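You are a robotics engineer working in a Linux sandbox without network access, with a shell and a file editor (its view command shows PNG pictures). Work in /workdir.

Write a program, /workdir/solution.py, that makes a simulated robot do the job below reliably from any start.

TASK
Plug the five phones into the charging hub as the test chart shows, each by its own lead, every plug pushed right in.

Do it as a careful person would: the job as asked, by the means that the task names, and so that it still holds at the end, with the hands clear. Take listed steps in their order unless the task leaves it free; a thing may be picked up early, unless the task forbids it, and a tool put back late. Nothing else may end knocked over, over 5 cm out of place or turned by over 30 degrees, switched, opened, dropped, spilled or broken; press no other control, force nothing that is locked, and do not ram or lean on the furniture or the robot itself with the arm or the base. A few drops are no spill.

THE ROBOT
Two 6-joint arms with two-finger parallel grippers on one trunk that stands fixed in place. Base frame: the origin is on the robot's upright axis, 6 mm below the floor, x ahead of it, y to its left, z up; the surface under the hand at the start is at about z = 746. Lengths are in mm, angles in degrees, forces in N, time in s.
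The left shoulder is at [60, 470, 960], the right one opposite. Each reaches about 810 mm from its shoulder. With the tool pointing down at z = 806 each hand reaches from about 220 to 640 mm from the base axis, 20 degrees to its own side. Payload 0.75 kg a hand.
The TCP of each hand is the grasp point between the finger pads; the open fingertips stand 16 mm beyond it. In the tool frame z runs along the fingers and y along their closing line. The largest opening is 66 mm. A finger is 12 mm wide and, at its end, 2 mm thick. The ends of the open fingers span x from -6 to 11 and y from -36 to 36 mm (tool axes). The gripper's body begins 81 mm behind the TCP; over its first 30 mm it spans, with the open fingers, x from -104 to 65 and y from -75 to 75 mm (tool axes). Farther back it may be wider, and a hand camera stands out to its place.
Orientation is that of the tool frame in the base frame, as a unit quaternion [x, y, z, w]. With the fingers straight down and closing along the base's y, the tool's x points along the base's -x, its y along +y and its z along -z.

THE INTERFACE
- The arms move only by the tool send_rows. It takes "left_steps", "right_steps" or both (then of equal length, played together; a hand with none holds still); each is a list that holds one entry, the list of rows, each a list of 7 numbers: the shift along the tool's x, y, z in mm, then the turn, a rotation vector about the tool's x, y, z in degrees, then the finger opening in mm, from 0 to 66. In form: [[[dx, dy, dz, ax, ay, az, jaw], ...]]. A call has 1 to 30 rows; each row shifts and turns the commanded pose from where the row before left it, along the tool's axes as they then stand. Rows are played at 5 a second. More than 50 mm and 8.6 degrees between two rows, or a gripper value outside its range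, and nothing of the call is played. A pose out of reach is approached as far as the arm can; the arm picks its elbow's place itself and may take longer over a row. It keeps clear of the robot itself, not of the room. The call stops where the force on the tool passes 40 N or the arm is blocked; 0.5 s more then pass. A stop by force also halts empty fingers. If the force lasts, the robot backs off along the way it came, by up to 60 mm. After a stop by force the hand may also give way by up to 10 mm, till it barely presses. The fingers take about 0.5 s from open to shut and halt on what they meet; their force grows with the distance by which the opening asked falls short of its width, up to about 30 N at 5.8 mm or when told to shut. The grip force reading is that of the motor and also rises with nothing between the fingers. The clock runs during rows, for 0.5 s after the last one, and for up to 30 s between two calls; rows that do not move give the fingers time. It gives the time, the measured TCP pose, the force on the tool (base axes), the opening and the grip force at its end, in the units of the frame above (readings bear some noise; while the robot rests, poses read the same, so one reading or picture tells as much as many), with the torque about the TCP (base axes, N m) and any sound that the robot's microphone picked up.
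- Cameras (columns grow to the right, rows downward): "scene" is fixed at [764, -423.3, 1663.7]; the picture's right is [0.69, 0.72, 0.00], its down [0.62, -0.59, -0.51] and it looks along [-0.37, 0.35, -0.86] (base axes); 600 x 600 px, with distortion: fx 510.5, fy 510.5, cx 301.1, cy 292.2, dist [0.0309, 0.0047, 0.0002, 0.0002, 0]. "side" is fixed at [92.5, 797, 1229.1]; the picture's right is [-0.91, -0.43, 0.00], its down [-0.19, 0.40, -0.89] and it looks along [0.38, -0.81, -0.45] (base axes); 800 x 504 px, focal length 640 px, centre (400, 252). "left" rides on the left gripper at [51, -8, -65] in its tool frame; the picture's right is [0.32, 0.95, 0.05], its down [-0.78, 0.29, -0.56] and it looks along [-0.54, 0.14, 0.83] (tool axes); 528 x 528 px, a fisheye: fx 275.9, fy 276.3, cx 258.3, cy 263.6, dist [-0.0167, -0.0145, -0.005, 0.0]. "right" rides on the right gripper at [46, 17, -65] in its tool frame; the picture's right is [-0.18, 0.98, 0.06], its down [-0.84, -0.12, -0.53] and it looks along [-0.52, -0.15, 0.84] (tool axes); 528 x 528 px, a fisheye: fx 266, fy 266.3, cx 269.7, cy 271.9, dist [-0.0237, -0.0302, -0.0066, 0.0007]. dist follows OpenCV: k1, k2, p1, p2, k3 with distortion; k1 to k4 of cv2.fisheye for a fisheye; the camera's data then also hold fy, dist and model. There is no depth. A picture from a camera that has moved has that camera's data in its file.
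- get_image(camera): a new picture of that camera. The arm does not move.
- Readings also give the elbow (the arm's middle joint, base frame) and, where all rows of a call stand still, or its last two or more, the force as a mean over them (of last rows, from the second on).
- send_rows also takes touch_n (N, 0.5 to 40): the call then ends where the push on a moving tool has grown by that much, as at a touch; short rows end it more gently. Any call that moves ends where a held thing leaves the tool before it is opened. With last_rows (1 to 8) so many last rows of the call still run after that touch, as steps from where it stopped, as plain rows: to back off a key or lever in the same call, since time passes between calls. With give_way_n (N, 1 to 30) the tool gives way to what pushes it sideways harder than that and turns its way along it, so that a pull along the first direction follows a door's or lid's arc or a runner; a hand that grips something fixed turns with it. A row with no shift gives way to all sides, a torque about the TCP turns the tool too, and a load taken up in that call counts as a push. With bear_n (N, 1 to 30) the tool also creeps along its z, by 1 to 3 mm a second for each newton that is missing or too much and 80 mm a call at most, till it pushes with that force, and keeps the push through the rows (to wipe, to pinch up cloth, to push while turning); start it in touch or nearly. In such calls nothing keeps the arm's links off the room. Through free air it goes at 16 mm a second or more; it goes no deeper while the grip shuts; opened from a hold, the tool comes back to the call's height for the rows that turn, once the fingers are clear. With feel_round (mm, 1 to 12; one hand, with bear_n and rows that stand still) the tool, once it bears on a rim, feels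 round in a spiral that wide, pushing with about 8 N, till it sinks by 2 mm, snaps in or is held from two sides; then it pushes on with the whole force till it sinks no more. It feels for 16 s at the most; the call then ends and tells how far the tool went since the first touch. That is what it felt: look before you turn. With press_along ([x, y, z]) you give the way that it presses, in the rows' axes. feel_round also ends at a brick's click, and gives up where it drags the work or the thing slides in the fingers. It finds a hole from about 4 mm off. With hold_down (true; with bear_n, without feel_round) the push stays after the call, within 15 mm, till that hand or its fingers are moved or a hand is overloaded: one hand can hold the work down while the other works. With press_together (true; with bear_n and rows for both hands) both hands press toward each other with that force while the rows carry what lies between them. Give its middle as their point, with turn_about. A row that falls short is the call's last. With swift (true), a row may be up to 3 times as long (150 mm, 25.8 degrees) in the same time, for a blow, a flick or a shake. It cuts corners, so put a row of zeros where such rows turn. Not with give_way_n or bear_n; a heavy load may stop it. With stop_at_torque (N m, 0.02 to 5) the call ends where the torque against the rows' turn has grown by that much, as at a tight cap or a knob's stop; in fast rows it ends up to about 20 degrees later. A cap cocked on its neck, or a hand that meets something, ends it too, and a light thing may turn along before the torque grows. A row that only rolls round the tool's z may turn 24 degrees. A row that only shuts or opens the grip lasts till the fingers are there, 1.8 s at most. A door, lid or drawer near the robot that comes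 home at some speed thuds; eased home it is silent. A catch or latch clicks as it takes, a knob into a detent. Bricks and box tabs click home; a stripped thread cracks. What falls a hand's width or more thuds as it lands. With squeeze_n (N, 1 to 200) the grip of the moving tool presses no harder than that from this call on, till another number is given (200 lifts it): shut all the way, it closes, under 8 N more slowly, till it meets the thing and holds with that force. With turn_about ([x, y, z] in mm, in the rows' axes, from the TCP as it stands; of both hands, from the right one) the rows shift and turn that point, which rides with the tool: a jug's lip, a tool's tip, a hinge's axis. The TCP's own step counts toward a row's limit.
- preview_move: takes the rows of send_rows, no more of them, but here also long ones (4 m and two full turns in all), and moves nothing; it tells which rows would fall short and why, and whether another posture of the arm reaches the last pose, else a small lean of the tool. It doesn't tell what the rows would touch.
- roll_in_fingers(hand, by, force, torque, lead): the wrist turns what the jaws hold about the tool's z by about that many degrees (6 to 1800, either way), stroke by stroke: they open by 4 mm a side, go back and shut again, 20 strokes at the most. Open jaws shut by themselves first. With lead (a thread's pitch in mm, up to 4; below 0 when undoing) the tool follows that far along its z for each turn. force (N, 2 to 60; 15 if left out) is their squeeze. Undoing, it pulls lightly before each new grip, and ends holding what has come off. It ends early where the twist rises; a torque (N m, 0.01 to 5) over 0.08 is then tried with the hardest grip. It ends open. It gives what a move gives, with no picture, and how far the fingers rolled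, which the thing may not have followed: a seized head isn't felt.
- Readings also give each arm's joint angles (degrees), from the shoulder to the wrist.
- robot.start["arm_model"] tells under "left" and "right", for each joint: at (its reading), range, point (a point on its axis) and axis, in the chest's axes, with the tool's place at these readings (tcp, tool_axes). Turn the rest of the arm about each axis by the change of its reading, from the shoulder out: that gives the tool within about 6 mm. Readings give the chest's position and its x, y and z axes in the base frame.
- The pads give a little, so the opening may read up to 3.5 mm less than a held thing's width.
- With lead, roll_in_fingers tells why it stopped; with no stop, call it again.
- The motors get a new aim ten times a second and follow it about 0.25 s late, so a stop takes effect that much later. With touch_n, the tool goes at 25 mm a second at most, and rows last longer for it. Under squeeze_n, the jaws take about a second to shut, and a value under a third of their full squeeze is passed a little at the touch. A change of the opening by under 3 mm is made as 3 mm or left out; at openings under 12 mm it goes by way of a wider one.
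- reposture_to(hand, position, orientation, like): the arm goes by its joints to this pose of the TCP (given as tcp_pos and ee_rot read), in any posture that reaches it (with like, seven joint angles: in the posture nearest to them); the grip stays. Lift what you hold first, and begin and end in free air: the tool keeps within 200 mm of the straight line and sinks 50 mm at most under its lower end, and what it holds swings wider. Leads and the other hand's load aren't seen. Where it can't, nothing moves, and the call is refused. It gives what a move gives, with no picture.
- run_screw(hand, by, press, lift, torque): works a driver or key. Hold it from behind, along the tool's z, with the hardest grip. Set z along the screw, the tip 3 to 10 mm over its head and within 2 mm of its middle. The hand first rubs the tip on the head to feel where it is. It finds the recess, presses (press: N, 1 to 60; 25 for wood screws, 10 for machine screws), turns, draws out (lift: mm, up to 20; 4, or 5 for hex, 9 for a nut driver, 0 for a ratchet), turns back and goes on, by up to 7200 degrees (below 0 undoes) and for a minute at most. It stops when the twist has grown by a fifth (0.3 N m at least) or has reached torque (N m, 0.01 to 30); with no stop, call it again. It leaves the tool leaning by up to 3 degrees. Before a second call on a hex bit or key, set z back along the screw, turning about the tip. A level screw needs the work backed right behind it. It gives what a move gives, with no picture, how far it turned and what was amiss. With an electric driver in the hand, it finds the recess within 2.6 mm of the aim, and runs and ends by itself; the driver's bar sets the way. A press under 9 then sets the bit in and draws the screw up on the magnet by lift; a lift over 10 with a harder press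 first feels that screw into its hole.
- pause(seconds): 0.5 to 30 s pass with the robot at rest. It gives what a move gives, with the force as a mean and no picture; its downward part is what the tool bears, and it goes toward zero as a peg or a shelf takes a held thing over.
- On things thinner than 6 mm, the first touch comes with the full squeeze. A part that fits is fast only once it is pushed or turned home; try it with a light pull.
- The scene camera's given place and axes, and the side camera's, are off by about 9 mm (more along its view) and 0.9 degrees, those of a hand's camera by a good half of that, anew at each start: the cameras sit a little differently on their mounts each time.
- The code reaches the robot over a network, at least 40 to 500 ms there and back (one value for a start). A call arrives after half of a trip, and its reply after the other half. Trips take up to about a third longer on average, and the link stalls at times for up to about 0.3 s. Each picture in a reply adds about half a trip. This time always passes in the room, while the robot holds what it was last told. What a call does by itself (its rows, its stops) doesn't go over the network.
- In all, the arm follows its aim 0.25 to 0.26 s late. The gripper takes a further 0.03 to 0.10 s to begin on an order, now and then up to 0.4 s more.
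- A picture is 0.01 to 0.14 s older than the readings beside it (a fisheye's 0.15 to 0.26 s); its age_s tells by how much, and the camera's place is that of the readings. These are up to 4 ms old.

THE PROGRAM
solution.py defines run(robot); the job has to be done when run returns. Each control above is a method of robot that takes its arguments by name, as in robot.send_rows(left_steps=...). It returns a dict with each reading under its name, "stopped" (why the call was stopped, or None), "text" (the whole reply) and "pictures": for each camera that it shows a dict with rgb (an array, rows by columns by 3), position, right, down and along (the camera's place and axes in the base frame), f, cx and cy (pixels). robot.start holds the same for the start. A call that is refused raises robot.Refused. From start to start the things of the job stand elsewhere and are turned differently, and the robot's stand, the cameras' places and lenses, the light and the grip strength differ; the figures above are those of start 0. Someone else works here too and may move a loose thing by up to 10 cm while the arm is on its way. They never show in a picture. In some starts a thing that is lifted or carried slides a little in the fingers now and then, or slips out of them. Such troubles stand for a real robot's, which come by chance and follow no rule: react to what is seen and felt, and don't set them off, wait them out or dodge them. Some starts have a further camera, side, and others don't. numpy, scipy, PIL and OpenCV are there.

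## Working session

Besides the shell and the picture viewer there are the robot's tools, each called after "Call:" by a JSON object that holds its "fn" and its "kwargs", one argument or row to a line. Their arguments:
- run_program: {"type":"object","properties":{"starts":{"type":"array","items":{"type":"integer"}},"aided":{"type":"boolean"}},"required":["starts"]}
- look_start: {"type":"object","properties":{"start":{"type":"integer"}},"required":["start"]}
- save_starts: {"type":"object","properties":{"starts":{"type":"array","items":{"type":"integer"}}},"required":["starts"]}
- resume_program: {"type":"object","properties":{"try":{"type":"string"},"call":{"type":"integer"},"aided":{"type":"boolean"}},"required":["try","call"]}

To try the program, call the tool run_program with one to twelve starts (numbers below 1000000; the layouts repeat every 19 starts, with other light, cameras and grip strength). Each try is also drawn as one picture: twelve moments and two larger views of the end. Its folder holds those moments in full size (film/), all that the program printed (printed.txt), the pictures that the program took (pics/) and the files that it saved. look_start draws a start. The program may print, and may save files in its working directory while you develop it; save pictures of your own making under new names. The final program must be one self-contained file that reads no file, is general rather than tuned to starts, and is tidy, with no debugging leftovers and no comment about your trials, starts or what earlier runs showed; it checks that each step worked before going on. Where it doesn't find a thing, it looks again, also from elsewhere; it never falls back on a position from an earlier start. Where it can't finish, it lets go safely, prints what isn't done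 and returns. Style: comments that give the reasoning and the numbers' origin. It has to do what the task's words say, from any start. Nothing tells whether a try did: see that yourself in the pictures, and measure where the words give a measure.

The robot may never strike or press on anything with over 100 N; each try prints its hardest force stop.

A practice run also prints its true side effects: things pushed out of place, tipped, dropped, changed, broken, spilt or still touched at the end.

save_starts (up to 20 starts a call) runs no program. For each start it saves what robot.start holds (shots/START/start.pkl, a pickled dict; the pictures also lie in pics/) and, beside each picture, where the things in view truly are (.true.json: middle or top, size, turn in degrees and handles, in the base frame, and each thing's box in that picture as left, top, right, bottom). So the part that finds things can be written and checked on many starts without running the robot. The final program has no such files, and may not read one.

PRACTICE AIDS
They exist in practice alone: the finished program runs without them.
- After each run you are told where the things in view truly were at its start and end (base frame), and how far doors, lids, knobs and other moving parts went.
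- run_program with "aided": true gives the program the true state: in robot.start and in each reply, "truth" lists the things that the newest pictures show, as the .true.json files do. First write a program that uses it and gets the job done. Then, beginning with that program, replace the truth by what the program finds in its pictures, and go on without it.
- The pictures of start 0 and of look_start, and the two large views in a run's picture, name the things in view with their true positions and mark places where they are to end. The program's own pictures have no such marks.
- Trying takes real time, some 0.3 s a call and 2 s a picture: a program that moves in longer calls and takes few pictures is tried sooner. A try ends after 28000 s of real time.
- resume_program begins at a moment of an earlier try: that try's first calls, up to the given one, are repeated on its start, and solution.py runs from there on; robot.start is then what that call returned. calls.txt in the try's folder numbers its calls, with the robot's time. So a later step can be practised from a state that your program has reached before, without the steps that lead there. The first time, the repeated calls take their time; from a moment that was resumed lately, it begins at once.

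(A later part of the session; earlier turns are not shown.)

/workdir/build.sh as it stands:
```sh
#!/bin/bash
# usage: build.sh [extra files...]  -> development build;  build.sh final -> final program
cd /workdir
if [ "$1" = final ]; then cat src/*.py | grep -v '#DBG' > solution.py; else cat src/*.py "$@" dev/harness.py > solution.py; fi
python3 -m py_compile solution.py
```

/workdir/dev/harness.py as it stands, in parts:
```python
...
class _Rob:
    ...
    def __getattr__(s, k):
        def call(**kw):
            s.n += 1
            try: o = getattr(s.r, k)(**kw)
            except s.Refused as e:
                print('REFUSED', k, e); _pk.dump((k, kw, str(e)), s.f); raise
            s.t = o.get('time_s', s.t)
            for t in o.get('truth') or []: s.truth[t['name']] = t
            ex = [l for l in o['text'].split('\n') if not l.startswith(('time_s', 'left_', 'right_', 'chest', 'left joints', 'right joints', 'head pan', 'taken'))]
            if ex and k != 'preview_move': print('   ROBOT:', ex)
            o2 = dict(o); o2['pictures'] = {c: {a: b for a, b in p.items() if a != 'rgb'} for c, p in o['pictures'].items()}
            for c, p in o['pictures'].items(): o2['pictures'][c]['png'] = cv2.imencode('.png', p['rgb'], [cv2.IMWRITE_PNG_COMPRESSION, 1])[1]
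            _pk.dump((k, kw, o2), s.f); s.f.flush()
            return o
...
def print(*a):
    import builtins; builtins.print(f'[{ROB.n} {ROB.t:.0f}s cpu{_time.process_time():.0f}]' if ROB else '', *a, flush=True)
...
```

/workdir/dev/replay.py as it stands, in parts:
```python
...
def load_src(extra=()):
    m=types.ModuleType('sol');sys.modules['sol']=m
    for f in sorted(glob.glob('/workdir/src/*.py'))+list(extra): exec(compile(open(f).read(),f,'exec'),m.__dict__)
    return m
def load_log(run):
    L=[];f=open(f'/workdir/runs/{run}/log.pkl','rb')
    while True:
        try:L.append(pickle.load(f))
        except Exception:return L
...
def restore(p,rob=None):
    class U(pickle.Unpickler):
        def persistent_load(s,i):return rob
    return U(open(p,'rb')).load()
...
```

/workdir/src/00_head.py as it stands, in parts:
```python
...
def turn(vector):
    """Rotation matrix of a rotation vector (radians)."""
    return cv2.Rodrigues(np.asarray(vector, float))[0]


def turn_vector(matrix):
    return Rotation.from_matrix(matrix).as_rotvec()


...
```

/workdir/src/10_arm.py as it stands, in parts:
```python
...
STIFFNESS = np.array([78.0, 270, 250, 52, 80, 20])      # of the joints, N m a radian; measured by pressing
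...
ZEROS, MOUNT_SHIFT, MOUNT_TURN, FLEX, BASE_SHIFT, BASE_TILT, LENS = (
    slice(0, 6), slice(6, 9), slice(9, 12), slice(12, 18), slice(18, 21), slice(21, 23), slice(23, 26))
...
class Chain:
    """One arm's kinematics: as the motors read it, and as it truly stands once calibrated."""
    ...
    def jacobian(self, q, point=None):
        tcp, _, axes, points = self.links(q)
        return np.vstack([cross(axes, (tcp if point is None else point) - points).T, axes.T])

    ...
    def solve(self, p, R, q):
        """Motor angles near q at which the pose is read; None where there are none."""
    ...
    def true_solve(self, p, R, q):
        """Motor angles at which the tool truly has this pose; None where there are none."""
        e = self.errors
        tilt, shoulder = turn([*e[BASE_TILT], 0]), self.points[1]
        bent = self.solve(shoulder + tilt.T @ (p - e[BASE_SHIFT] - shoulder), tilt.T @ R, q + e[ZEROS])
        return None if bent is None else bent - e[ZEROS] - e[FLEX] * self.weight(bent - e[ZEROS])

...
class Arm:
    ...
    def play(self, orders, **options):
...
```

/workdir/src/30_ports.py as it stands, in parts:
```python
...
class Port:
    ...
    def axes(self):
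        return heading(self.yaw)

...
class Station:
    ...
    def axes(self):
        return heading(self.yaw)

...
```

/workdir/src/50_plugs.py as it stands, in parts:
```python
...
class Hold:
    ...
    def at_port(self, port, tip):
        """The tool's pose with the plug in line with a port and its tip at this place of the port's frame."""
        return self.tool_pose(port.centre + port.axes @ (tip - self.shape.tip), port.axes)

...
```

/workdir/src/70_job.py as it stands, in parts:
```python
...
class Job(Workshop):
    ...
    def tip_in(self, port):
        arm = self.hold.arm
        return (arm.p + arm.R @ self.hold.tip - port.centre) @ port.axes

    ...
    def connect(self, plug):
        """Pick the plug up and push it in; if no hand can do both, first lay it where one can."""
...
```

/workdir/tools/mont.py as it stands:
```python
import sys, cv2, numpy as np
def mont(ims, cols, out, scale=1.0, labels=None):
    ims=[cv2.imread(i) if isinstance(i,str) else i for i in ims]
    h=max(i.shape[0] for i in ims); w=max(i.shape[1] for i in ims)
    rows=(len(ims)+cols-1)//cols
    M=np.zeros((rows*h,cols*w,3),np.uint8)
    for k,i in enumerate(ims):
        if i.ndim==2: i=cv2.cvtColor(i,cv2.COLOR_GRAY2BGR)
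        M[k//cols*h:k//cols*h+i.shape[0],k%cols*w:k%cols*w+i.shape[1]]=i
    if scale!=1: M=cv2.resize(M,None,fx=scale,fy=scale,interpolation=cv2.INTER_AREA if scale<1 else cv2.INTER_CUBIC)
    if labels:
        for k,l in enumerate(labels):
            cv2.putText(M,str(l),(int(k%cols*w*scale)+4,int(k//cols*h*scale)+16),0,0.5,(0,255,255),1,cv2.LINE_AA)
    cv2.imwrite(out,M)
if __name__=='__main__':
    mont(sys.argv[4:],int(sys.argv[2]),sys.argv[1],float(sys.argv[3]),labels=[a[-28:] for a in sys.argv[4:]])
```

View /workdir/runs/019_start10/film.png

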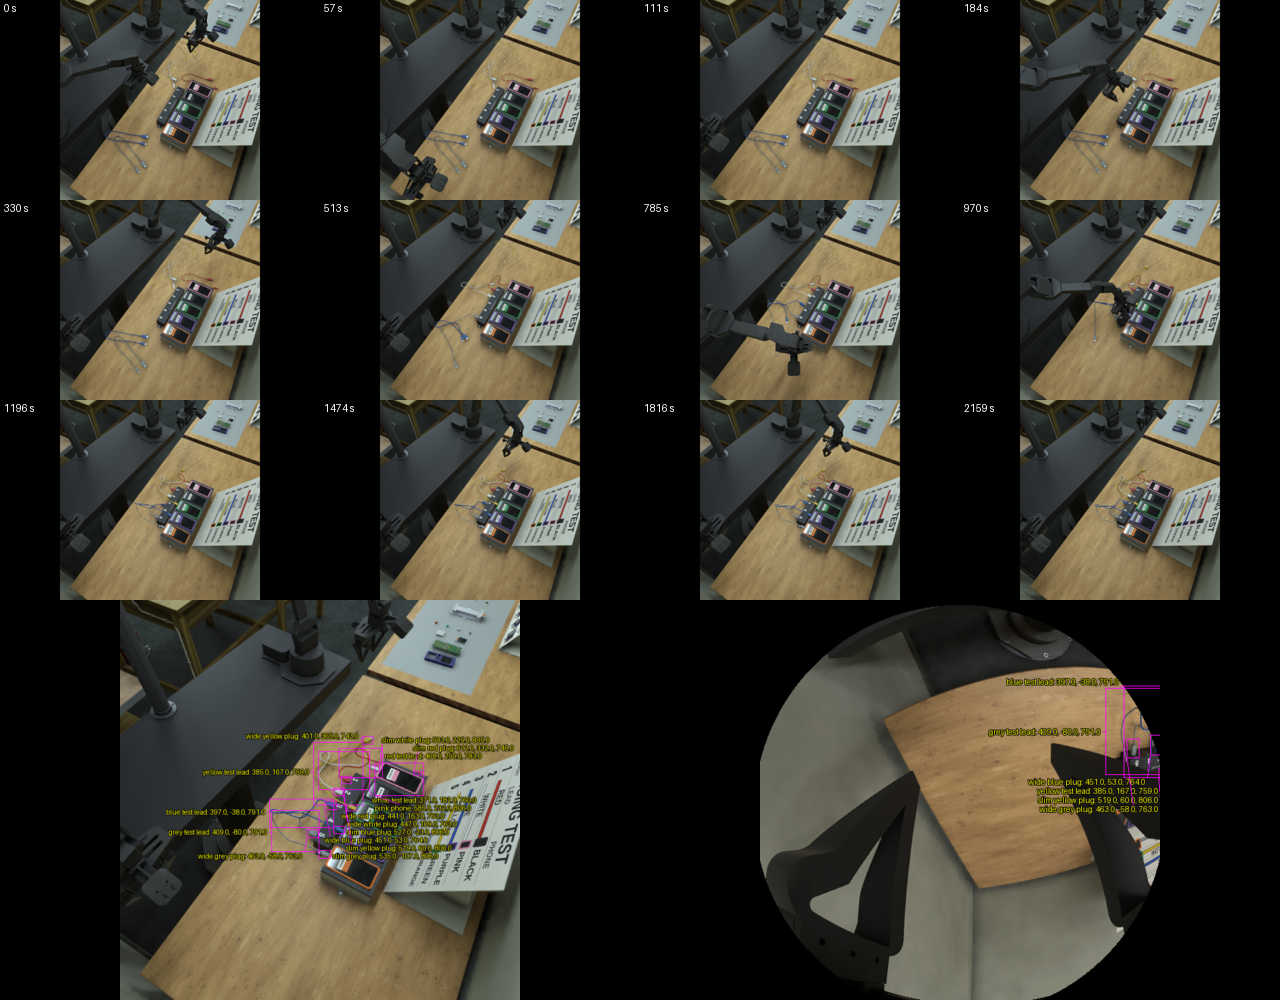

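```bash
cd /workdir && sed -i "s/'head pan', 'taken'))/'head pan', 'taken', 'stops so far'))/" dev/harness.py && for r in 10 2; do sed -i -E "/ROBOT: \['stops so far[^']*'\]/d; s/'stops so far[^']*'//" runs/019_start$r/out.txt; done; cat > sm.sh <<'E'
#!/bin/bash
# summary of runs: sm.sh 019
for d in /workdir/runs/$1*; do echo "## $(basename $d) $(tail -1 $d/out.txt | cut -c1-150)"; grep -E "Trying|Stopping|ROBOT|REFUSED|Trace|NOTE" $d/out.txt | grep -v "\['heard: snap'" | sed -E 's/ [0-9]+s cpu[0-9]+//; s/Trying again: //' | cut -c1-120 | head -${2:-12}; done
E
chmod +x sm.sh; ./sm.sh 019 20; sed -n 1,110p runs/019_start10/out.txt | sed -E 's/ [0-9]+s cpu[0-9]+//; s/ +/ /g' | cut -c1-170
```

```text
## 019_start10 [1082 2158s cpu110] Not plugged in: the slim red plug, the wide blue plug, the wide yellow plug.
[280]    ROBOT: [, 'stopped in row 4 (right hand): the arm was blocked; the commanded pose is now the measured one']
[281] the right arm was stopped (stopped in row 4 (right hand): the arm was blocked; the commanded pose is now the measu
[319]    ROBOT: [, 'stopped in row 4 (left hand): the arm was blocked; the commanded pose is now the measured one']
[320] the left arm was stopped (stopped in row 4 (left hand): the arm was blocked; the commanded pose is now the measure
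[321]    ROBOT: [, 'stopped in row 4 (left hand): the force on the tool passed its limit at 40 N (the readings are from 
[325] the left arm was stopped (stopped in row 4 (left hand): the force on the tool passed its limit at 40 N (the readin
[373] the wide yellow plug was not found.
[419] the wide yellow plug was not found.
[502] the slim white plug has shifted in the fingers.
[622] the slim red plug was not found.
[665] the slim red plug was not found.
[674] the wide blue plug was not gripped cleanly.
[705]    ROBOT: [, 'stopped in row 4 (left hand): the arm was blocked; the commanded pose is now the measured one']
[706] the left arm was stopped (stopped in row 4 (left hand): the arm was blocked; the commanded pose is now the measure
[707]    ROBOT: [, 'stopped in row 4 (left hand): the force on the tool passed its limit at 40 N (the readings are from 
[711] the left arm was stopped (stopped in row 4 (left hand): the force on the tool passed its limit at 40 N (the readin
[758] the wide yellow plug was not found.
[806] the wide yellow plug was not found.
[828] the slim red plug was not gripped cleanly.
[838] the slim red plug was not gripped cleanly.
## 019_start2 [1102 2275s cpu119] Not plugged in: the wide red plug, the slim blue plug, the wide yellow plug.
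[139] the left arm was stopped (stopped in row 3 (left hand): the arm was blocked; the commanded pose is now the measure
[140]    ROBOT: [, 'stopped in row 4 (left hand): the force on the tool passed its limit at 43 N (the readings are from 
[144] the left arm was stopped (stopped in row 4 (left hand): the force on the tool passed its limit at 43 N (the readin
[153] the wide red plug was not gripped cleanly.
[318] the wide yellow plug was not found.
[366] the wide yellow plug was not found.
[426]    ROBOT: [, 'stopped in row 4 (right hand): the arm was blocked; the commanded pose is now the measured one']
[427] the right arm was stopped (stopped in row 4 (right hand): the arm was blocked; the commanded pose is now the measu
[428]    ROBOT: [, 'stopped in row 5 (right hand): the held thing left the tool; the commanded pose is now the measured 
[432] the right arm was stopped (stopped in row 5 (right hand): the held thing left the tool; the commanded pose is now 
[477] the slim blue plug was not found.
[487]    ROBOT: [, 'stopped in row 3 (left hand): the force on the tool passed its limit at 41 N (the readings are from 
[488] the left arm was stopped (stopped in row 3 (left hand): the force on the tool passed its limit at 41 N (the readin
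[608] the wide red plug was not gripped cleanly.
[654] the wide red plug was not found.
[709] the wide yellow plug was not found.
[761] the wide yellow plug was not found.
[805] the slim blue plug was not found.
[849] the slim blue plug was not found.
[863] the wide red plug was not gripped cleanly.
[110] chart [338.23 -38.29 171.07] [3.19 4.5 ] [468.9 46.31 739.41]
[157] the wide red plug hub port 1 [607.46 386.53 743.2 ] 23 0.41286892
[157] the slim red plug phone 2 [667.76 340.17 743.2 ] 22 0.39108068
[157] the wide white plug hub port 2 [395.24 249.46 743.2 ] -2 1.6330528
[157] the slim white plug phone 1 [423.87 199.46 743.2 ] -51 1.5315571
[157] the wide blue plug hub port 3 [ 469.82 -199.52 743.2 ] 24 0.713961
[157] the slim blue plug phone 4 [ 487.57 -237.04 743.2 ] 25 0.67711306
[157] the wide yellow plug hub port 4 None 0 1.5483723653395787
[157] the slim yellow plug phone 3 [399.39 546.58 743.2 ] -65 1.2004751
[157] the wide grey plug hub port 5 [ 552.42 -322.62 743.2 ] -13 1.0596658
[157] the slim grey plug phone 5 [ 542.73 -363.41 743.2 ] -14 0.99683595
[157] snapshot 157
[157] ===== the wide red plug
[160] spot the wide red plug [('slim', 0.81, 1.01, array([668. , 340.3]), 22), ('wide', 0.67, 1.28, array([607.4, 386.8]), 23)]
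[162] pick left gaps 6.0 6.0 hue 0.9999145 1.0 q [ 16. 39. 91. -42. 34. 70.]
[163] above [ 0.87 1.32 11.91]
[164] down [1.21 1.31 0.89] [-3.5 1.4 4. ]
[165] down [ 0.94 -0.19 0.89] [-4.3 2.5 4.6]
[166] down [ 1.05 -0.24 0.92] [-4.8 2.3 3.4]
[167] shut [ 1.26 -0.01 0.81] 15.4 16.40698706254188
[170] fit [3.36, 3.48, 3.48, 3.47] [0.96 0.58 0.33] [-0.29 -0.24 1.38]
[172] lined [-3.49 -0.54 -0.81]
[174] lined [-2.16 -0. 0.23]
[175] push 2 [ 0.71 2.88 -0.51] [ 0. -0.34] [ 0.51 -0.49 0.36] [ 0.03 -0.26 0.39] 15.4
[176] push 4 [ 2.16 0.09 -0.05] [-4. 0.43] [-2. 2.94 -1.02] [ 0.11 -0.22 -0.09] 15.4
[177] push 6 [ 3.21 0.18 -0.03] [-1.92 -0.01] [-3.83 0.67 -0.84] [ 0.02 -0.26 -0.09] 15.4
[178] push 8 [ 4.47 0.36 -0.03] [-1.14 -0.26] [-5.76 0.33 0.14] [ 0.06 -0.05 -0.21] 15.4
[179] push 10 [ 5.48 0.08 -0.14] [-0.7 -0.14] [-7.51 -0.75 0.09] [ 0.22 -0.07 -0.26] 15.4
[180] push 12 [ 7.68 0.32 -0.12] [-0.72 -0.07] [-8.12 -1.51 -0.16] [ 0.37 -0.4 -0.61] 15.4
[181] ROBOT: ['heard: snap']
[181] push 14 [ 9.72 0.02 -0.22] [-0.95 -0.1 ] [-11.53 0.05 -0.29] [ 0.19 -0.22 -0.44] 15.4
[182] push 16 [ 9.9 -0.09 -0.37] [-0.65 -0.15] [-18.85 2.05 4.1 ] [ 0.24 -0.11 -0.21] 15.4
[185] snapshot 185
[185] ===== the wide grey plug
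[188] spot the wide grey plug [('wide', 0.86, 0.99, array([ 553.3, -321.7]), -12), ('slim', 0.87, 0.94, array([ 543.4, -362.7]), -13)]
[190] pick right gaps 6.0 6.0 hue 0.9996244 0.9999999 q [ 25. 33. 102. -45. 24. 78.]
[191] above [-0.14 -0.54 12.35]
[192] down [-0.87 0.87 -0.31] [-7.9 -2.7 7.2]
[193] shut [-0.17 1.69 -0.3 ] 15.4 16.40698706254188
[196] fit [3.58, 3.56, 3.56, 3.56] [ 0.18 0.4 -0.06] [ 0.08 0.17 -0.13]
[198] lined [-2.27 1.17 0.31]
[200] lined [-3.27 1.18 -0.62]
[202] lined [-2.44 -1.36 -0.27]
[204] lined [-2.38 -0.13 -0.37]
[205] push 2 [ 0.39 -1.96 0.76] [0.2 0.56] [-1.96 2.1 0.23] [-0.22 -0.08 -0.39] 15.4
[206] push 4 [1.87 0.73 1.04] [ 3.14 -0.58] [-2.55 -0.92 0.64] [-0.2 -0.25 0.27] 15.4
[207] push 6 [2.58 0.43 0.94] [ 1.92 -0.21] [-5.68 -0.94 0.63] [-0.11 -0.07 0.33] 15.4
[208] push 8 [4.11 0.26 0.9 ] [1.06 0.04] [-6.72 1.01 -0.15] [-0.17 -0.22 0.29] 15.4
[209] push 10 [4.57 0.2 1.06] [ 1.05 -0.02] [-9.28 0.25 0.44] [-0.36 -0.16 0.55] 15.4
[210] push 12 [5.87 0.11 1.08] [0.81 0.12] [-11.22 1.36 -0.75] [-0.17 -0.19 0.36] 15.4
[211] push 14 [ 7.85 -0.29 0.9 ] [ 0.97 -0.14] [-10.39 1.83 -1.65] [-0.12 -0.26 0.49] 15.4
[212] ROBOT: ['heard: snap']
[212] push 16 [ 9.78 -0.42 0.8 ] [ 1.23 -0.59] [-14.57 0.14 -0.75] [ 0.03 -0.07 0.29] 15.4
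[213] push 18 [ 9.98 -0.49 0.7 ] [ 0.9 -0.64] [-21.03 -0.05 2.31] [-0.09 -0.08 0.22] 15.4
[216] snapshot 216
[216] ===== the wide white plug
[220] spot the wide white plug [('wide', 0.73, 1.0, array([396.3, 247.9]), -3)]
[222] pick left gaps 6.0 3.0 hue 0.99947226 1.0 q [ 44. 20. 129. -75. 24. 108.]
[223] above [-1.43 0.65 11.05]
[225] above [ 1.87 0.71 12.49]
[227] above [-0.31 -0.9 11.98]
[229] down [ 1.44 -0.88 1.58] [-3.8 2. 6.9]
[230] down [ 1.68 -1. 0.62] [-6.9 2.7 11.9]
[231] down [ 1.76 -0.96 0.6 ] [-2.1 1.3 12.2]
[232] shut [ 1.6 -2.06 0.72] 15.4 16.40698706254188
[235] fit [3.65, 3.66, 3.65, 3.65] [0.18 0.58 0.78] [ 0.36 -2.45 -0.63]
[237] lined [-2.87 -0.2 -0.79]
[239] lined [-2.94 -0.51 -0.4 ]
[240] push 2 [0.92 0.88 0.24] [0.76 0.6 ] [ 0.39 -3.34 -1.84] [-0.03 -0.14 0.27] 15.4
[241] push 4 [1.63 0.7 0.15] [-0.56 0.23] [-2.91 -0.77 0.2 ] [ 0.03 -0.12 0.21] 15.4
[242] push 6 [2.72 0.29 0.15] [-1.6 0.01] [-5.14 1.11 -0.43] [ 0.13 -0.02 -0.07] 15.4
[243] push 8 [ 3.53 -0.28 -0.18] [-0.79 -0.12] [-5.9 -2.87 -2.62] [ 0. -0.09 -0.22] 15.4
[244] push 10 [ 3.61 -0.39 -0.17] [-1.41 -0.87] [-8.68 0.64 -0.13] [ 0.06 -0.12 -0.3 ] 15.4
[245] push 12 [ 4.33 -0.68 0.25] [-0.79 -0.65] [-11.02 0.22 0.24] [ 0.18 -0.25 -0.4 ] 15.4
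[246] push 14 [ 5.54 -0.57 0.05] [-0.49 -0.38] [-12.25 -0.22 -1.25] [ 0.31 -0.31 -0.27] 15.4
[247] push 16 [ 5.53 -0.74 0.01] [-0.41 -0.64] [-15.94 0.35 0.35] [ 0.46 -0.21 -0.45] 15.4
[248] push 18 [ 7.09 -0.81 0. ] [-0.18 -0.34] [-16.4 -1.49 -0.07] [ 0.45 -0.32 -0.78] 15.4
[249] ROBOT: ['heard: snap']
[249] push 20 [ 9.2 -0.64 0.2 ] [-0.57 -0.26] [-15.82 -2.06 -3.44] [ 0.28 -0.48 -0.81] 15.4
[250] push 23 [ 9.18 -0.97 0.16] [-1.02 -1.22] [-21.44 0.38 -1.28] [ 0.28 -0.34 -0.83] 15.4
[253] snapshot 253
[253] ===== the wide blue plug
[257] spot the wide blue plug [('wide', 0.69, 1.05, array([ 475.1, -196.6]), -11)]
[259] pick right gaps 6.0 3.0 hue 0.99999934 0.99999934 q [ 47. 34. 104. -60. 35. 110.]
[260] above [-0.49 -0.75 11.7 ]
[261] down [1.21 1.33 0.01] [-0.5 -1.1 2.4]
[262] shut [1.55 1.09 0.01] 15.4 16.40698706254188
[265] fit [4.01, 4.02, 4.02, 4.04] [1.42 0.36 0.11] [ 0.4 -2.64 0.17]
[267] lined [-2.49 0.92 0.12]
[269] lined [-3.23 -0.45 -0.02]
[270] push 2 [ 1.41 -1.78 1.28] [0.68 0.03] [ 1.33 3.82 -0.92] [-0.13 -0.08 -0.09] 15.4
[271] push 4 [3.15 0.87 0.97] [ 3.35 -1.89] [-3.7 -2.57 2.44] [ 0.2 -0.05 -0.11] 15.4
[272] push 6 [3.57 0.64 0.98] [ 1.57 -0.59] [-5.72 1.3 1.17] [-0.16 0.08 0.07] 15.4
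[273] push 8 [4.11 0.55 0.96] [ 1.49 -0.06] [-5.65 5.03 3.84] [-0.13 -0.07 0.16] 15.4
[274] push 10 [4.15 0.38 1.1 ] [2.55 1.11] [-9.06 -1.22 0.33] [-0.15 0.04 0.06] 15.4
[275] push 12 [4.33 0.22 1.2 ] [1.42 0.87] [-9.05 3.01 -1.28] [-0.25 0.05 0.22] 15.4
[276] push 14 [5.63 0.01 1.3 ] [1.9 0.23] [-9.4 4.85 -2.9 ] [0.03 0.03 0.1 ] 15.4
[277] push 16 [5.73 0.02 1.31] [ 2.78 -0.71] [-13.09 1.34 -1.39] [0.07 0.02 0.13] 15.4
[278] push 18 [6.87 0.11 1.17] [ 2.35 -0.91] [-16.86 -1.48 0.45] [-0.06 -0.11 0.21] 15.4
[279] push 20 [7.03 0.02 1.12] [ 1.2 -0.51] [-21.89 -1.09 2.87] [-0.29 -0.03 0.13] 15.4
[280] ROBOT: [, 'stopped in row 4 (right hand): the arm was blocked; the commanded pose is now the measured one']
[281] Trying again: the right arm was stopped (stopped in row 4 (right hand): the arm was blocked; the commanded pose is now the measured one).
[286] snapshot 286
[286] ===== the wide blue plug
[290] spot the wide blue plug [('wide', 0.73, 0.98, array([378.7, 38.3]), 29)]
[292] pick left gaps 6.0 6.0 hue 0.9958843 0.99588805 q [ 65. 52. 68. -36. 71. 110.]
[293] above [-2.58 0.54 8.3 ]
[295] above [-0.72 0.46 8.96]
[296] down [ 0.62 -1.11 -0.09] [-3.1 3.9 2.9]
[297] shut [ 0.69 -1.59 -0.07] 15.7 16.40698706254188
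```

```bash
cd /workdir && cat > lg.sh <<'E'
#!/bin/bash
# lg.sh run from to [pattern]
awk -v a=$2 -v b=$3 '{n=substr($1,2)+0} n>=a && n<=b' /workdir/runs/$1/out.txt | grep -E "${4:-.}" | grep -v snapshot | sed -E 's/ [0-9]+s cpu[0-9]+//; s/ +/ /g; s/array//g; s/\[ /[/g; s/ \]/]/g' | cut -c1-${5:-170}
E
chmod +x lg.sh; ./lg.sh 019_start10 298 345 | grep -v -E "push (2|4|6|8|10) "; echo; ./lg.sh 019_start2 100 153| grep -v -E "push (4|6|8|10) "
cat > dev/t19.py <<'E'
from replay import *
S=load_src()
run=sys.argv[1];L=load_log(run)
for n in map(int,sys.argv[2:]):
    k,kw,o=L[n];print(n,k,{a:np.array(b) for a,b in kw.items()});print(o['text'])
E
cd dev; python3 t19.py 019_start10 280 | grep -v left_
```

```text
[300] fit [0.43, 3.11, 0.33, 3.04] [3.93 1.43 2.3] [-1.97 14.75 0.53]
[302] lined [-3.92 0.57 -3.17]
[304] lined [-4.09 -0.68 -0.64]
[306] lined [-3.85 -0.7 -0.06]
[308] lined [-3.54 0.74 -0.18]
[314] push 12 [9.04 0.73 0.4] [-1.14 1.73] [-9.81 -0.86 1.26] [-0.11 -0.2 -0.11] 15.4
[315] push 14 [9.54 0.49 0.31] [-1.06 1.59] [-11.69 -1.05 1.18] [-0.03 -0.18 -0.31] 15.4
[316] push 16 [10.85 0.29 0.06] [-1.06 1.47] [-14.16 -0.16 1.99] [0.19 -0.31 -0.2] 15.4
[317] push 18 [10.95 0.08 0.05] [-0.79 1.62] [-16.6 0.52 1.9] [0.34 -0.25 -0.34] 15.4
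[318] push 20 [10.93 -0.17 -0.05] [-0.39 1.71] [-19.42 -1.62 1.39] [0.37 -0.22 -0.43] 15.4
[319] ROBOT: [, 'stopped in row 4 (left hand): the arm was blocked; the commanded pose is now the measured one']
[320] Trying again: the left arm was stopped (stopped in row 4 (left hand): the arm was blocked; the commanded pose is now the measured one).
[321] ROBOT: [, 'stopped in row 4 (left hand): the force on the tool passed its limit at 40 N (the readings are from after the stop); the commanded pose is now the measur
[325] Trying again: the left arm was stopped (stopped in row 4 (left hand): the force on the tool passed its limit at 40 N (the readings are from after the stop); the com
[325] ===== the wide yellow plug
[329] spot the wide yellow plug []
[331] spot the wide yellow plug []
[335] spot the wide yellow plug []
[338] spot the wide yellow plug []
[340] spot the wide yellow plug []
[343] spot the wide yellow plug []
[345] spot the wide yellow plug []

[107] chart [337.46 -88.7 175.95] [6.28 6.74] [431.1 -18.78 740.33]
[107] the wide red plug hub port 1 [576.4 317.48 744.71] 26 0.4566455
[107] the slim red plug phone 2 [594.68 279.96 744.71] 25 0.43430293
[107] the wide white plug hub port 2 [420.59 216.74 744.71] 8 1.9437435
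[107] the slim white plug phone 1 [432.8 151.03 744.71] 14 1.771788
[107] the wide blue plug hub port 3 [432.12 -218.1 744.71] -6 0.7560905
[107] the slim blue plug phone 4 [473.52 -330.84 744.71] -8 0.7177944
[107] the wide yellow plug hub port 4 [331.24 441.89 744.71] 53 1.3814046
[107] the slim yellow plug phone 3 [426. 388. 744.71] 36 1.3741654
[107] the wide grey plug hub port 5 [660.56 -232.77 744.71] 50 1.2040017
[107] the slim grey plug phone 5 [648.73 -338.79 744.71] 72 1.0497189
[107] ===== the wide red plug
[110] spot the wide red plug [('slim', 0.86, 1.12, ([595.5, 280.4]), 27), ('wide', 0.9, 1.21, ([576.5, 317.6]), 26)]
[112] pick left gaps 6.0 6.0 hue 0.9999999 1.0 q [27. 39. 90. -46. 37. 82.]
[113] above [-0.98 1.09 10.1]
[114] down [-0.46 0.56 0.11] [-4.8 2.9 4.6]
[115] shut [0.37 -0.43 0.01] 15.5 16.40430846831354
[118] fit [3.54, 3.46, 3.46, 3.47] [1.52 0.14 -0.75] [0.27 -0.7 0.44]
[120] lined [-3.74 -0.79 -1.13]
[122] lined [-2.87 -0.98 -0.04]
[124] lined [-1.67 -0.66 0.36]
[126] lined [-3.48 1.2 0.36]
[127] push 2 [-1.23 -1.74 1.25] [-1.8 -0.54] [-0.89 -0.08 -0.41] [-0.32 -0.14 -0.18] 15.5
[132] push 12 [5.75 0.8 0.82] [0.09 -0.11] [-12.98 0.81 0.77] [0.02 0.1 -0.08] 15.5
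[133] push 14 [6.66 0.77 0.75] [0.31 0.15] [-16.44 -0.29 0.94] [0.13 0. -0.05] 15.5
[134] push 16 [6.65 0.81 0.75] [0.13 0.39] [-17.21 -0.08 0.86] [0.08 -0. 0.04] 15.5
[135] push 18 [6.77 0.82 0.78] [0.07 0.53] [-20.13 -0.77 0.18] [0.07 -0.05 0.04] 15.5
[136] push 20 [6.96 0.82 0.69] [-0.19 0.43] [-22.26 1.56 0.36] [0.17 -0.07 0.03] 15.5
[137] push 23 [9.12 1.14 0.82] [0.34 0.41] [-22.29 -0.83 -0.38] [0.44 -0.37 -0.2] 15.5
[138] ROBOT: ['heard: snap', , 'stopped in row 3 (left hand): the arm was blocked; the commanded pose is now the measured one']
[139] Trying again: the left arm was stopped (stopped in row 3 (left hand): the arm was blocked; the commanded pose is now the measured one).
[140] ROBOT: [, 'stopped in row 4 (left hand): the force on the tool passed its limit at 43 N (the readings are from after the stop); the commanded pose is now the measur
[144] Trying again: the left arm was stopped (stopped in row 4 (left hand): the force on the tool passed its limit at 43 N (the readings are from after the stop); the com
[144] ===== the wide red plug
[147] spot the wide red plug [('wide', 0.58, 1.13, ([402.9, 93.5]), 2)]
[149] pick left gaps 6.0 6.0 hue 0.5993747 1.0 q [60. 37. 96. -48. 40. 93.]
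[150] above [-1.09 0.45 11.68]
[151] down [-0.88 -0.19 0.14] [-1.6 2.7 1.7]
[152] shut [-0.71 -1.64 -0.04] 12.6 16.40430846831354
[153] Trying again: the wide red plug was not gripped cleanly.
280 send_rows {'right_steps': array([[[-6.7 , -4.52,  2.45,  0.33, -0.39,  0.41,  0.  ],
        [-6.68, -4.55,  2.47,  0.34, -0.39,  0.4 ,  0.  ],
        [ 0.  ,  0.  ,  0.  ,  0.  ,  0.  ,  0.  ,  0.  ],
        [ 0.  ,  0.  ,  0.  ,  0.  ,  0.  ,  0.  ,  0.  ]]])}
time_s: 559.4
right_tcp_pos: [438.9, 56.1, 778.2]
right_ee_rot: [-0.021, 0.953, 0.022, 0.301]
right_wrist_force: [-0.1, -0.9, -0.1]
right_mean force: [-26.28, -12.52, 1.02]
right_torque: [0.11, -0.05, 0.02]
right_width: 15.4
right_finger_force: 33.2
right_joint angles: [62.8, 63.8, 0.0, 45.2, -35.8, 56.1, 76.8]
right_elbow: [195.1, -207.1, 1038.9]
right joints allow a turn about the tool's z of: [90.0, -250.0]
chest position: [0.1, 0.0, 959.9]
chest axes: [[1.0, 0.0, 0.0], [0.0, 1.0, 0.0], [0.0, 0.0, 1.0]]
stops so far: 1
stopped in row 4 (right hand): the arm was blocked; the commanded pose is now the measured one
```

```bash
cd /workdir/dev && cat > t20.py <<'E'
from replay import *
from scipy.spatial.transform import Rotation as Rot
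S=load_src()
out=[]
for run in sys.argv[1:]:
    L=load_log(run);st=L[0][2];cmd={};ch={s:S.Chain(st,s) for s in('left','right')}
    def meas(o,s):return np.array(o[s+'_tcp_pos']),Rot.from_quat(o[s+'_ee_rot']).as_matrix()
    for n,(k,kw,o) in enumerate(L):
        if isinstance(o,str):continue
        if k=='reposture_to':cmd[kw['hand']]=(np.array(kw['position']),Rot.from_quat(kw['orientation']).as_matrix())
        if k=='send_rows':
            s='left' if 'left_steps' in kw else 'right';p,R=cmd[s]
            for r in kw[s+'_steps'][0]:p=p+R@r[:3];R=R@S.turn(np.radians(r[3:6]))
            cmd[s]=(p,R);pm,Rm=meas(o,s);q=np.radians(o[s+'_joint angles'])[S.JOINTS];qc=ch[s].solve(p,R,q)
            d=np.linalg.norm(p-pm)
            if d>55 or o['stopped']:out.append((d,run,n,s,np.degrees(np.linalg.norm(S.turn_vector(R@Rm.T))).round(1),np.degrees(qc-q).round(1) if qc is not None else None,o.get(s+'_mean force'),(o['stopped'] or '')[11:60]))
for o in sorted(out,key=lambda o:o[0]):print(round(o[0]),*o[1:])
E
python3 t20.py 019_start10 019_start2
```

```text
17 019_start2 487 left 2.7 [-0.9  1.4 -2.2 -0.7 -2.6 -1.1] None row 3 (left hand): the force on the tool passed i
55 019_start10 535 left 5.7 [-5.1 -0.8 -2.8 -1.5  0.7 -0.2] [-27.09, 1.66, 2.06] 
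56 019_start2 185 right 5.7 [-5.  -1.3 -2.8 -1.2  0.9 -0.6] [-23.55, -5.91, 3.29] 
56 019_start10 701 left 4.5 [-4.9 -0.7 -1.7 -1.9 -0.  -0.5] [-16.15, 2.66, 0.2] 
57 019_start2 390 left 5.0 [-4.3 -0.2 -2.3 -2.1  0.  -0.1] [-14.8, 6.59, 0.28] 
57 019_start10 275 right 4.9 [-4.  -1.1 -1.5 -2.2 -0.7  0.1] [-12.66, -4.81, -0.38] 
57 019_start10 248 left 5.2 [-5.4 -0.7 -2.  -1.8 -0.1 -0.1] [-18.73, 0.53, 1.73] 
57 019_start2 244 right 5.1 [-4.6 -1.2 -2.4 -1.7  0.4 -0.3] [-17.43, -6.08, 2.96] 
57 019_start10 574 right 5.3 [-4.  -1.  -3.2 -1.8 -0.2 -0.4] [-18.25, -4.36, 2.6] 
58 019_start10 213 right 4.9 [-4.9 -1.  -2.  -2.1 -0.4 -0.2] [-23.06, -6.2, 3.21] 
59 019_start2 421 right 5.7 [-4.2 -1.5 -2.7 -2.1 -0.7 -0.4] [-21.27, -3.25, 0.69] 
60 019_start2 135 left 5.0 [-5.9 -0.8 -1.6 -2.5  0.3 -0.3] [-20.9, 0.57, 1.88] 
60 019_start2 214 left 5.1 [-5.5 -0.6 -1.7 -1.6  0.5 -0.4] [-12.49, -1.52, -2.07] 
60 019_start10 316 left 4.9 [-5.3 -1.2 -1.9 -1.7  0.3 -0.7] [-16.7, 3.23, 3.79] 
60 019_start2 590 left 5.3 [-5.3 -0.8 -1.2 -2.3 -1.   0.2] [-19.3, 4.26, 1.65] 
61 019_start10 865 left 4.8 [-5.1 -0.9 -1.5 -2.7 -0.3 -0.4] [-18.69, 6.13, 2.56] 
61 019_start10 448 left 5.0 [-4.8 -0.6 -2.2 -1.9 -0.2 -0.5] [-18.09, 4.58, -0.52] 
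61 019_start10 249 left 5.6 [-5.9 -0.7 -2.3 -1.7  0.1 -0.4] [-18.11, 0.01, -1.64] 
62 019_start10 276 right 5.1 [-4.5 -1.1 -1.5 -2.4 -0.6 -0.1] [-13.15, -3.0, -2.0] 
62 019_start2 422 right 6.0 [-4.5 -1.5 -2.9 -2.3 -0.9 -0.4] [-20.89, -4.19, 2.41] 
62 019_start10 575 right 5.9 [-4.5 -1.2 -3.2 -2.2  0.  -0.1] [-18.86, -3.83, 1.31] 
63 019_start10 536 left 6.4 [-5.9 -1.  -3.  -1.6  0.9 -0.5] [-28.76, -1.58, 2.71] 
63 019_start10 702 left 5.0 [-5.6 -0.6 -1.9 -2.2 -0.1 -0.5] [-18.57, 3.81, 2.0] 
63 019_start10 480 right 5.3 [-4.3 -0.9 -2.7 -2.3 -0.3 -0.6] [-13.81, -2.69, 0.95] 
64 019_start10 481 right 5.4 [-4.3 -1.  -2.8 -2.2 -0.2 -0.6] [-13.57, -3.68, -0.6] 
65 019_start2 245 right 5.9 [-5.4 -1.2 -2.6 -2.1  0.4 -0.1] [-17.7, -4.32, 0.47] 
65 019_start2 136 left 5.4 [-6.5 -0.8 -1.6 -2.7  0.2 -0.3] [-23.29, 2.64, 2.06] 
65 019_start2 591 left 5.6 [-5.7 -0.9 -1.3 -2.5 -0.4  0.2] [-16.79, 0.83, 0.09] 
66 019_start2 391 left 5.5 [-5.1 -0.8 -1.2 -2.4 -0.2  0.1] [-15.46, 2.37, -0.39] 
67 019_start2 215 left 5.8 [-6.3 -0.5 -1.9 -1.9  0.4 -0.3] [-18.65, 2.36, 0.85] 
67 019_start10 277 right 5.3 [-5.  -0.9 -1.9 -2.5 -0.6 -0.3] [-16.55, -6.79, -0.49] 
68 019_start2 246 right 6.3 [-5.7 -1.3 -2.6 -1.9  0.7 -0.2] [-16.01, -2.15, -0.2] 
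68 019_start10 537 left 6.5 [-6.4 -1.1 -3.2 -1.5  0.9 -1.2] [-32.36, -1.52, 0.62] 
69 019_start10 317 left 5.8 [-6.2 -1.1 -2.  -2.   0.4 -0.6] [-19.19, 3.72, 3.7] 
69 019_start10 482 right 5.7 [-4.9 -1.  -3.1 -2.2 -0.2 -0.7] [-20.61, -7.53, 1.97] 
69 019_start10 866 left 5.5 [-5.9 -0.8 -1.6 -3.1 -0.4 -0.4] [-19.65, 2.31, 2.21] 
69 019_start2 423 right 6.8 [-5.2 -1.6 -3.1 -2.6 -1.  -0. ] [-23.6, -5.1, 0.37] 
71 019_start10 576 right 6.4 [-5.2 -1.3 -3.4 -2.3 -0.2 -0.1] [-23.46, -2.98, 0.32] 
71 019_start10 449 left 6.0 [-5.7 -0.6 -2.2 -2.2 -0.3 -0.3] [-20.81, 4.09, 0.02] 
71 019_start10 250 left 6.1 [-6.7 -0.6 -2.5 -2.2  0.1 -0.6] [-23.9, 2.0, 0.52] 
71 019_start10 867 left 5.5 [-6.  -1.4 -1.1 -2.9 -0.5 -0.4] [-18.38, 2.96, 0.37] 
71 019_start10 538 left 7.4 [-6.6 -1.2 -3.3 -1.2  1.1 -0.7] [-29.06, -2.22, -0.81] 
71 019_start10 703 left 5.7 [-6.3 -0.8 -2.  -2.5  0.  -0.5] [-21.13, 2.82, 0.92] 
73 019_start2 592 left 6.3 [-6.4 -0.7 -1.7 -2.7 -0.7  0.3] [-23.18, 3.19, 1.33] 
73 019_start2 137 left 6.4 [-7.3 -1.  -1.6 -2.6  0.2 -0.3] [-23.04, 0.26, 1.32] 
74 019_start2 424 right 7.2 [-5.7 -1.6 -3.3 -2.4 -0.6  0.1] [-23.26, -3.68, -0.75] 
75 019_start2 140 left 5.1 [ 8.4 -6.   9.2 -2.4 -0.8  6.6] None row 4 (left hand): the force on the tool passed i
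76 019_start10 278 right 6.0 [-5.8 -1.1 -1.6 -2.7 -0.8 -0.1] [-20.09, -9.9, 1.35] 
76 019_start2 247 right 6.7 [-6.4 -1.2 -3.1 -1.9  0.9 -0.7] [-20.24, -4.3, 1.09] 
77 019_start2 392 left 6.1 [-6.1 -0.7 -1.4 -2.7 -0.7 -0.1] [-21.82, 5.93, 1.77] 
77 019_start10 318 left 6.6 [-6.9 -1.  -2.1 -2.2  0.5 -0.6] [-21.83, 1.36, 3.19] 
78 019_start10 577 right 6.8 [-5.9 -1.1 -3.9 -2.5 -0.4 -0.6] [-26.72, -4.12, 2.27] 
79 019_start10 704 left 6.4 [-7.  -0.9 -2.  -2.8 -0.2 -0.2] [-23.19, 3.17, 0.27] 
79 019_start10 868 left 6.6 [-6.8 -0.9 -1.9 -3.  -0.2 -0.3] [-21.02, 2.2, 1.23] 
80 019_start10 483 right 6.6 [-5.7 -0.7 -3.6 -2.5 -0.3 -0.7] [-21.44, -6.01, 2.06] 
82 019_start2 425 right 8.0 [-6.4 -1.7 -3.5 -2.8 -1.   0.3] [-30.93, -8.4, 0.61] 
83 019_start2 138 left 6.9 [-8.4 -1.1 -1.7 -2.8  0.3 -0.8] None row 3 (left hand): the arm was blocked; the comma
83 019_start2 428 right 18.1 [ 8.8 -0.4 10.4 -8.8  5.5 34.2] None row 5 (right hand): the held thing left the tool;
85 019_start10 319 left 7.2 [-7.7 -1.  -2.6 -2.5  0.5 -0.7] [-22.49, 1.16, 3.08] row 4 (left hand): the arm was blocked; the comma
87 019_start10 707 left 3.9 [ 9.5 -5.3  8.9 -2.8 -0.5  9.4] None row 4 (left hand): the force on the tool passed i
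87 019_start2 248 right 7.3 [-7.5 -1.2 -3.4 -2.4  0.6 -0.9] [-29.22, -7.15, 4.45] 
88 019_start10 705 left 7.1 [-7.9 -0.6 -2.4 -3.  -0.1 -0.5] [-23.68, 1.53, -0.54] row 4 (left hand): the arm was blocked; the comma
90 019_start10 869 left 7.0 [-7.8 -0.8 -2.4 -3.6 -0.8 -0.7] [-27.04, 6.31, 2.67] row 4 (left hand): the arm was blocked; the comma
90 019_start10 279 right 7.0 [-7.  -1.2 -1.5 -3.2 -1.  -0. ] [-25.14, -9.9, 3.77] 
93 019_start2 426 right 8.8 [-7.5 -1.5 -4.  -3.  -1.2 -0.1] [-31.77, -5.37, 2.05] row 4 (right hand): the arm was blocked; the comm
93 019_start10 321 left 4.1 [10.5 -5.   7.7 -0.5  2.8  8.6] None row 4 (left hand): the force on the tool passed i
95 019_start10 871 left 3.9 [ 9.8 -6.9 11.4 -0.5 -1.   8.4] None row 4 (left hand): the force on the tool passed i
107 019_start10 280 right 8.6 [-8.4 -1.6 -1.3 -3.7 -1.4  0.3] [-26.28, -12.52, 1.02] row 4 (right hand): the arm was blocked; the comm
```

```bash
cd /workdir && cat > dev/pushes.py <<'E'
import sys,re,glob
for d in sorted(glob.glob('/workdir/runs/'+sys.argv[1]+'*')):
    print('##',d[-11:]);cur=''
    for l in open(d+'/out.txt'):
        if '=====' in l:name=l.split('the ')[1][:-6]
        m=re.search(r'\] +pick (\w+)',l)
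        if m:arm=m.group(1)[0]
        m=re.search(r'^\[(\d+) .* push (\d+) \[(.*?)\]',l)
        if m:
            v=[float(x) for x in m.group(3).split()]
            if not cur:cur=f'{m.group(1)} {name} {arm}:'
            cur+=f' {m.group(2)}:{v[0]:.1f}';last=v
        elif 'snap\'' in l:cur+=' *'
        elif 'stopped in' in l and cur:cur+=' STOP'
        elif cur:print(cur,f'| {last[1]:.1f} {last[2]:.1f}');cur=''
E
python3 dev/pushes.py 019
```

```text
## 019_start10
175 wide red l: 2:0.7 4:2.2 6:3.2 8:4.5 10:5.5 12:7.7 * 14:9.7 16:9.9 | -0.1 -0.4
205 wide grey r: 2:0.4 4:1.9 6:2.6 8:4.1 10:4.6 12:5.9 14:7.8 * 16:9.8 18:10.0 | -0.5 0.7
240 wide white l: 2:0.9 4:1.6 6:2.7 8:3.5 10:3.6 12:4.3 14:5.5 16:5.5 18:7.1 * 20:9.2 23:9.2 | -1.0 0.2
270 wide blue r: 2:1.4 4:3.1 6:3.6 8:4.1 10:4.2 12:4.3 14:5.6 16:5.7 18:6.9 20:7.0 STOP STOP | 0.0 1.1
309 wide blue l: 2:-3.6 4:-0.3 6:6.3 8:8.2 10:9.0 12:9.0 14:9.5 16:10.8 18:10.9 20:10.9 STOP STOP STOP STOP | -0.2 -0.1
442 slim yellow l: 2:0.5 4:1.6 6:2.7 8:3.1 10:4.3 * 12:6.4 14:7.0 16:7.2 | -0.9 0.7
474 slim blue r: 2:-1.1 4:0.4 6:1.1 8:1.9 10:2.4 12:2.8 14:3.0 * 16:5.3 18:6.8 20:6.9 | 0.1 0.4
525 slim white l: 2:0.6 4:1.4 6:2.3 8:2.4 10:2.5 12:3.3 14:3.8 16:3.7 18:3.7 20:3.7 23:3.7 26:4.0 29:4.4 * 32:7.2 | -0.9 0.7
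566 slim grey r: 2:-2.5 4:-0.8 6:0.3 8:1.2 10:1.2 12:1.7 14:2.2 16:2.8 18:2.9 20:4.6 * 23:6.4 26:6.5 | -0.6 0.4
695 wide blue l: 2:0.7 4:2.1 6:2.3 8:3.1 10:3.2 12:4.0 14:4.5 16:4.5 18:4.6 20:4.7 STOP STOP STOP STOP | -1.0 1.2
859 wide blue l: 2:1.8 4:2.8 6:3.7 8:3.8 10:3.9 12:4.0 14:4.0 16:4.0 18:8.7 * 20:10.8 STOP STOP STOP STOP | -0.8 -0.8
## /019_start2
127 wide red l: 2:-1.2 4:2.9 6:3.8 8:5.2 10:5.8 12:5.8 14:6.7 16:6.7 18:6.8 20:7.0 23:9.1 * STOP STOP STOP | 1.1 0.8
175 wide grey r: 2:-0.9 4:0.5 6:1.1 8:1.7 10:3.6 12:3.8 14:3.9 16:5.2 18:5.3 * 20:9.1 23:9.2 | 0.9 -1.5
207 wide white l: 2:0.0 4:1.5 6:2.8 8:3.6 10:3.7 12:4.7 14:6.7 * 16:9.1 18:9.4 | 0.4 -0.2
237 wide blue r: 2:-0.3 4:1.0 6:1.2 8:1.2 10:1.3 12:4.1 14:4.5 16:4.8 18:4.9 20:7.7 * 23:9.6 26:9.8 | 0.8 -0.6
385 slim yellow l: 2:-0.2 4:1.3 6:2.3 8:2.7 10:2.9 12:3.4 * 14:7.1 16:7.2 | 0.4 -0.0
413 slim blue r: 2:0.3 4:0.4 6:0.7 8:1.3 10:1.8 12:2.8 14:3.0 16:3.2 18:3.3 20:3.3 23:3.6 * 26:6.5 29:7.5 STOP STOP STOP STOP | 1.8 0.0
511 slim white l: 2:-0.5 4:1.1 6:1.7 8:1.8 10:2.5 12:4.2 * 14:6.8 16:6.9 | 0.4 0.4
545 slim grey r: 2:-0.2 4:0.2 6:1.8 8:2.2 10:2.6 12:2.9 14:3.6 16:4.5 * 18:7.4 20:7.5 | 1.0 0.4
584 slim red l: 2:0.8 4:1.4 6:1.4 8:1.5 10:3.1 12:3.2 14:3.3 * 16:6.9 18:7.1 | 0.7 0.8
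```

```bash
cd /workdir && cat > dev/exp_w.py <<'E'

def xpress(arm, p, R, point, wrenches, lead):
    q = arm.chain.true_solve(p, R, arm.q)
    J = arm.chain.jacobian(arm.q + arm.chain.errors[ZEROS], arm.p + arm.R @ point)
    J[:3] /= 1000
    orders = [arm.q + np.clip(q - arm.q + lead + J.T @ w / STIFFNESS, -0.12, 0.12) for w in wrenches]
    arm.play([(arm.order + orders[0]) / 2] + orders)

def xpush(self, port, across):
    hold, arm = self.hold, self.hold.arm
    lead = arm.order - arm.q
    idle = arm.force.copy(); t0 = np.array(arm.reply[arm.side + '_torque'])
    def go(name, ws):
        b = self.tip_in(port)
        xpress(arm, *hold.at_port(port, b if b[0] > 1.7 else [2.5, *across]), hold.tip, [np.r_[port.axes @ w[:3], port.axes @ w[3:]] for w in np.array(ws, float)], lead)
        print('  xp', name, self.tip_in(port), (arm.force - idle) @ port.axes, (arm.reply[arm.side + '_torque'] - t0) @ port.axes, np.degrees(turn_vector(arm.R @ hold.axes @ port.axes.T)))
        return 'snap' in arm.reply['text']
    go('0', [[0] * 6] * 3)
    for f in (3, 6, 10):
        go(f, [[f, 0, 0, 0, 0, 0]] * 3)
    for f in (13, 17, 21):
        base = np.array([f, 0, 0, 0, 0, 0.])
        if go(f, [base] * 3): go('end', [base * 1.2] * 3); return True
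        for k, amp in ((5, 0.5), (4, 0.5), (3, 0.4), (2, 6), (1, 4)):
            e = np.eye(6)[k] * amp
            if go(f'd{k}', [base + e] * 2 + [base - e] * 2 + [base] * 3): go('end', [base * 1.2] * 3); return True
    return False

def run(robot):
    Job.push = xpush
    job = restore('/workdir/runs/019_start10/snap_253.pkl')
    for name in ('wide blue', 'slim blue', 'slim white', 'slim grey'):
        plug = [p for p in job.plugs if name in p.name][0]
        print('=====', plug.name)
        job.connect(plug)
E
./build.sh dev/exp_w.py
```

```text
(no output)
```

Call:
{"fn": "resume_program", "kwargs": {
  "try": "019_start10",
  "call": 253,
  "aided": true
}}

```text
start 10: the program ran to its end; ended at 789 s after 145 calls; force stops 0; side effects: tr white lead c is still touched; tr red lead is still touched; picture: runs/020_start10/film.png
truly, at the start (base frame, mm): red test lead middle [511.0, 338.0, 740.0]; wide red plug middle [599.0, 396.0, 743.0], turned -66.0 degrees; slim red plug middle [659.0, 350.0, 742.0], turned -66.0 degrees; white test lead middle [319.0, 300.0, 742.0]; wide white plug middle [390.0, 254.0, 743.0], turned -92.0 degrees; slim white plug middle [417.0, 207.0, 742.0], turned -142.0 degrees; blue test lead middle [365.0, -265.0, 741.0]; wide blue plug middle [470.0, -191.0, 743.0], turned -64.0 degrees; slim blue plug middle [487.0, -230.0, 742.0], turned -65.0 degrees; yellow test lead middle [286.0, 574.0, 740.0]; wide yellow plug middle [390.0, 550.0, 743.0], turned -152.0 degrees; slim yellow plug middle [363.0, 454.0, 742.0], turned -172.0 degrees; grey test lead middle [426.0, -307.0, 741.0]; wide grey plug middle [555.0, -313.0, 743.0], turned -102.0 degrees; slim grey plug middle [545.0, -354.0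, 742.0], turned -102.0 degrees; pink phone middle [585.0, 232.0, 806.0], turned -85.0 degrees
truly, at the end (base frame, mm): red test lead middle [469.0, 263.0, 829.0]; wide red plug middle [441.0, 165.0, 764.0], turned -88.0 degrees; slim red plug middle [483.0, 350.0, 799.0], turned -33.0 degrees; white test lead middle [394.0, 235.0, 786.0]; wide white plug middle [447.0, 109.0, 763.0], turned -85.0 degrees; slim white plug middle [464.0, 329.0, 886.0], turned -88.0 degrees; blue test lead middle [396.0, -42.0, 801.0]; wide blue plug middle [452.0, 52.0, 763.0], turned -84.0 degrees; slim blue plug middle [527.0, -25.0, 806.0], turned -84.0 degrees; yellow test lead middle [286.0, 574.0, 740.0]; wide yellow plug middle [390.0, 550.0, 743.0], turned -152.0 degrees; slim yellow plug middle [363.0, 454.0, 742.0], turned -172.0 degrees; grey test lead middle [392.0, -105.0, 783.0]; wide grey plug middle [463.0, -58.0, 763.0], turned -86.0 degrees; slim grey plug middle [449.0, -252.0, 742.0], turned -146.0 degrees; pink phone middle [586.0, 232.0, 806.0], turned -85.0 degrees
CRASH nnect(plug)
    ~~~~~~~~~~~^^^^^^
  File "solution.py", line 1691, in connect
    return self.insert(plug)
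           ~~~~~~~~~~~^^^^^^
  File "solution.py", line 1675, in insert
    raise Trouble(f"{plug.name} has shifted in the fingers")
sol.Trouble: the slim white plug has shifted in the fingers
```

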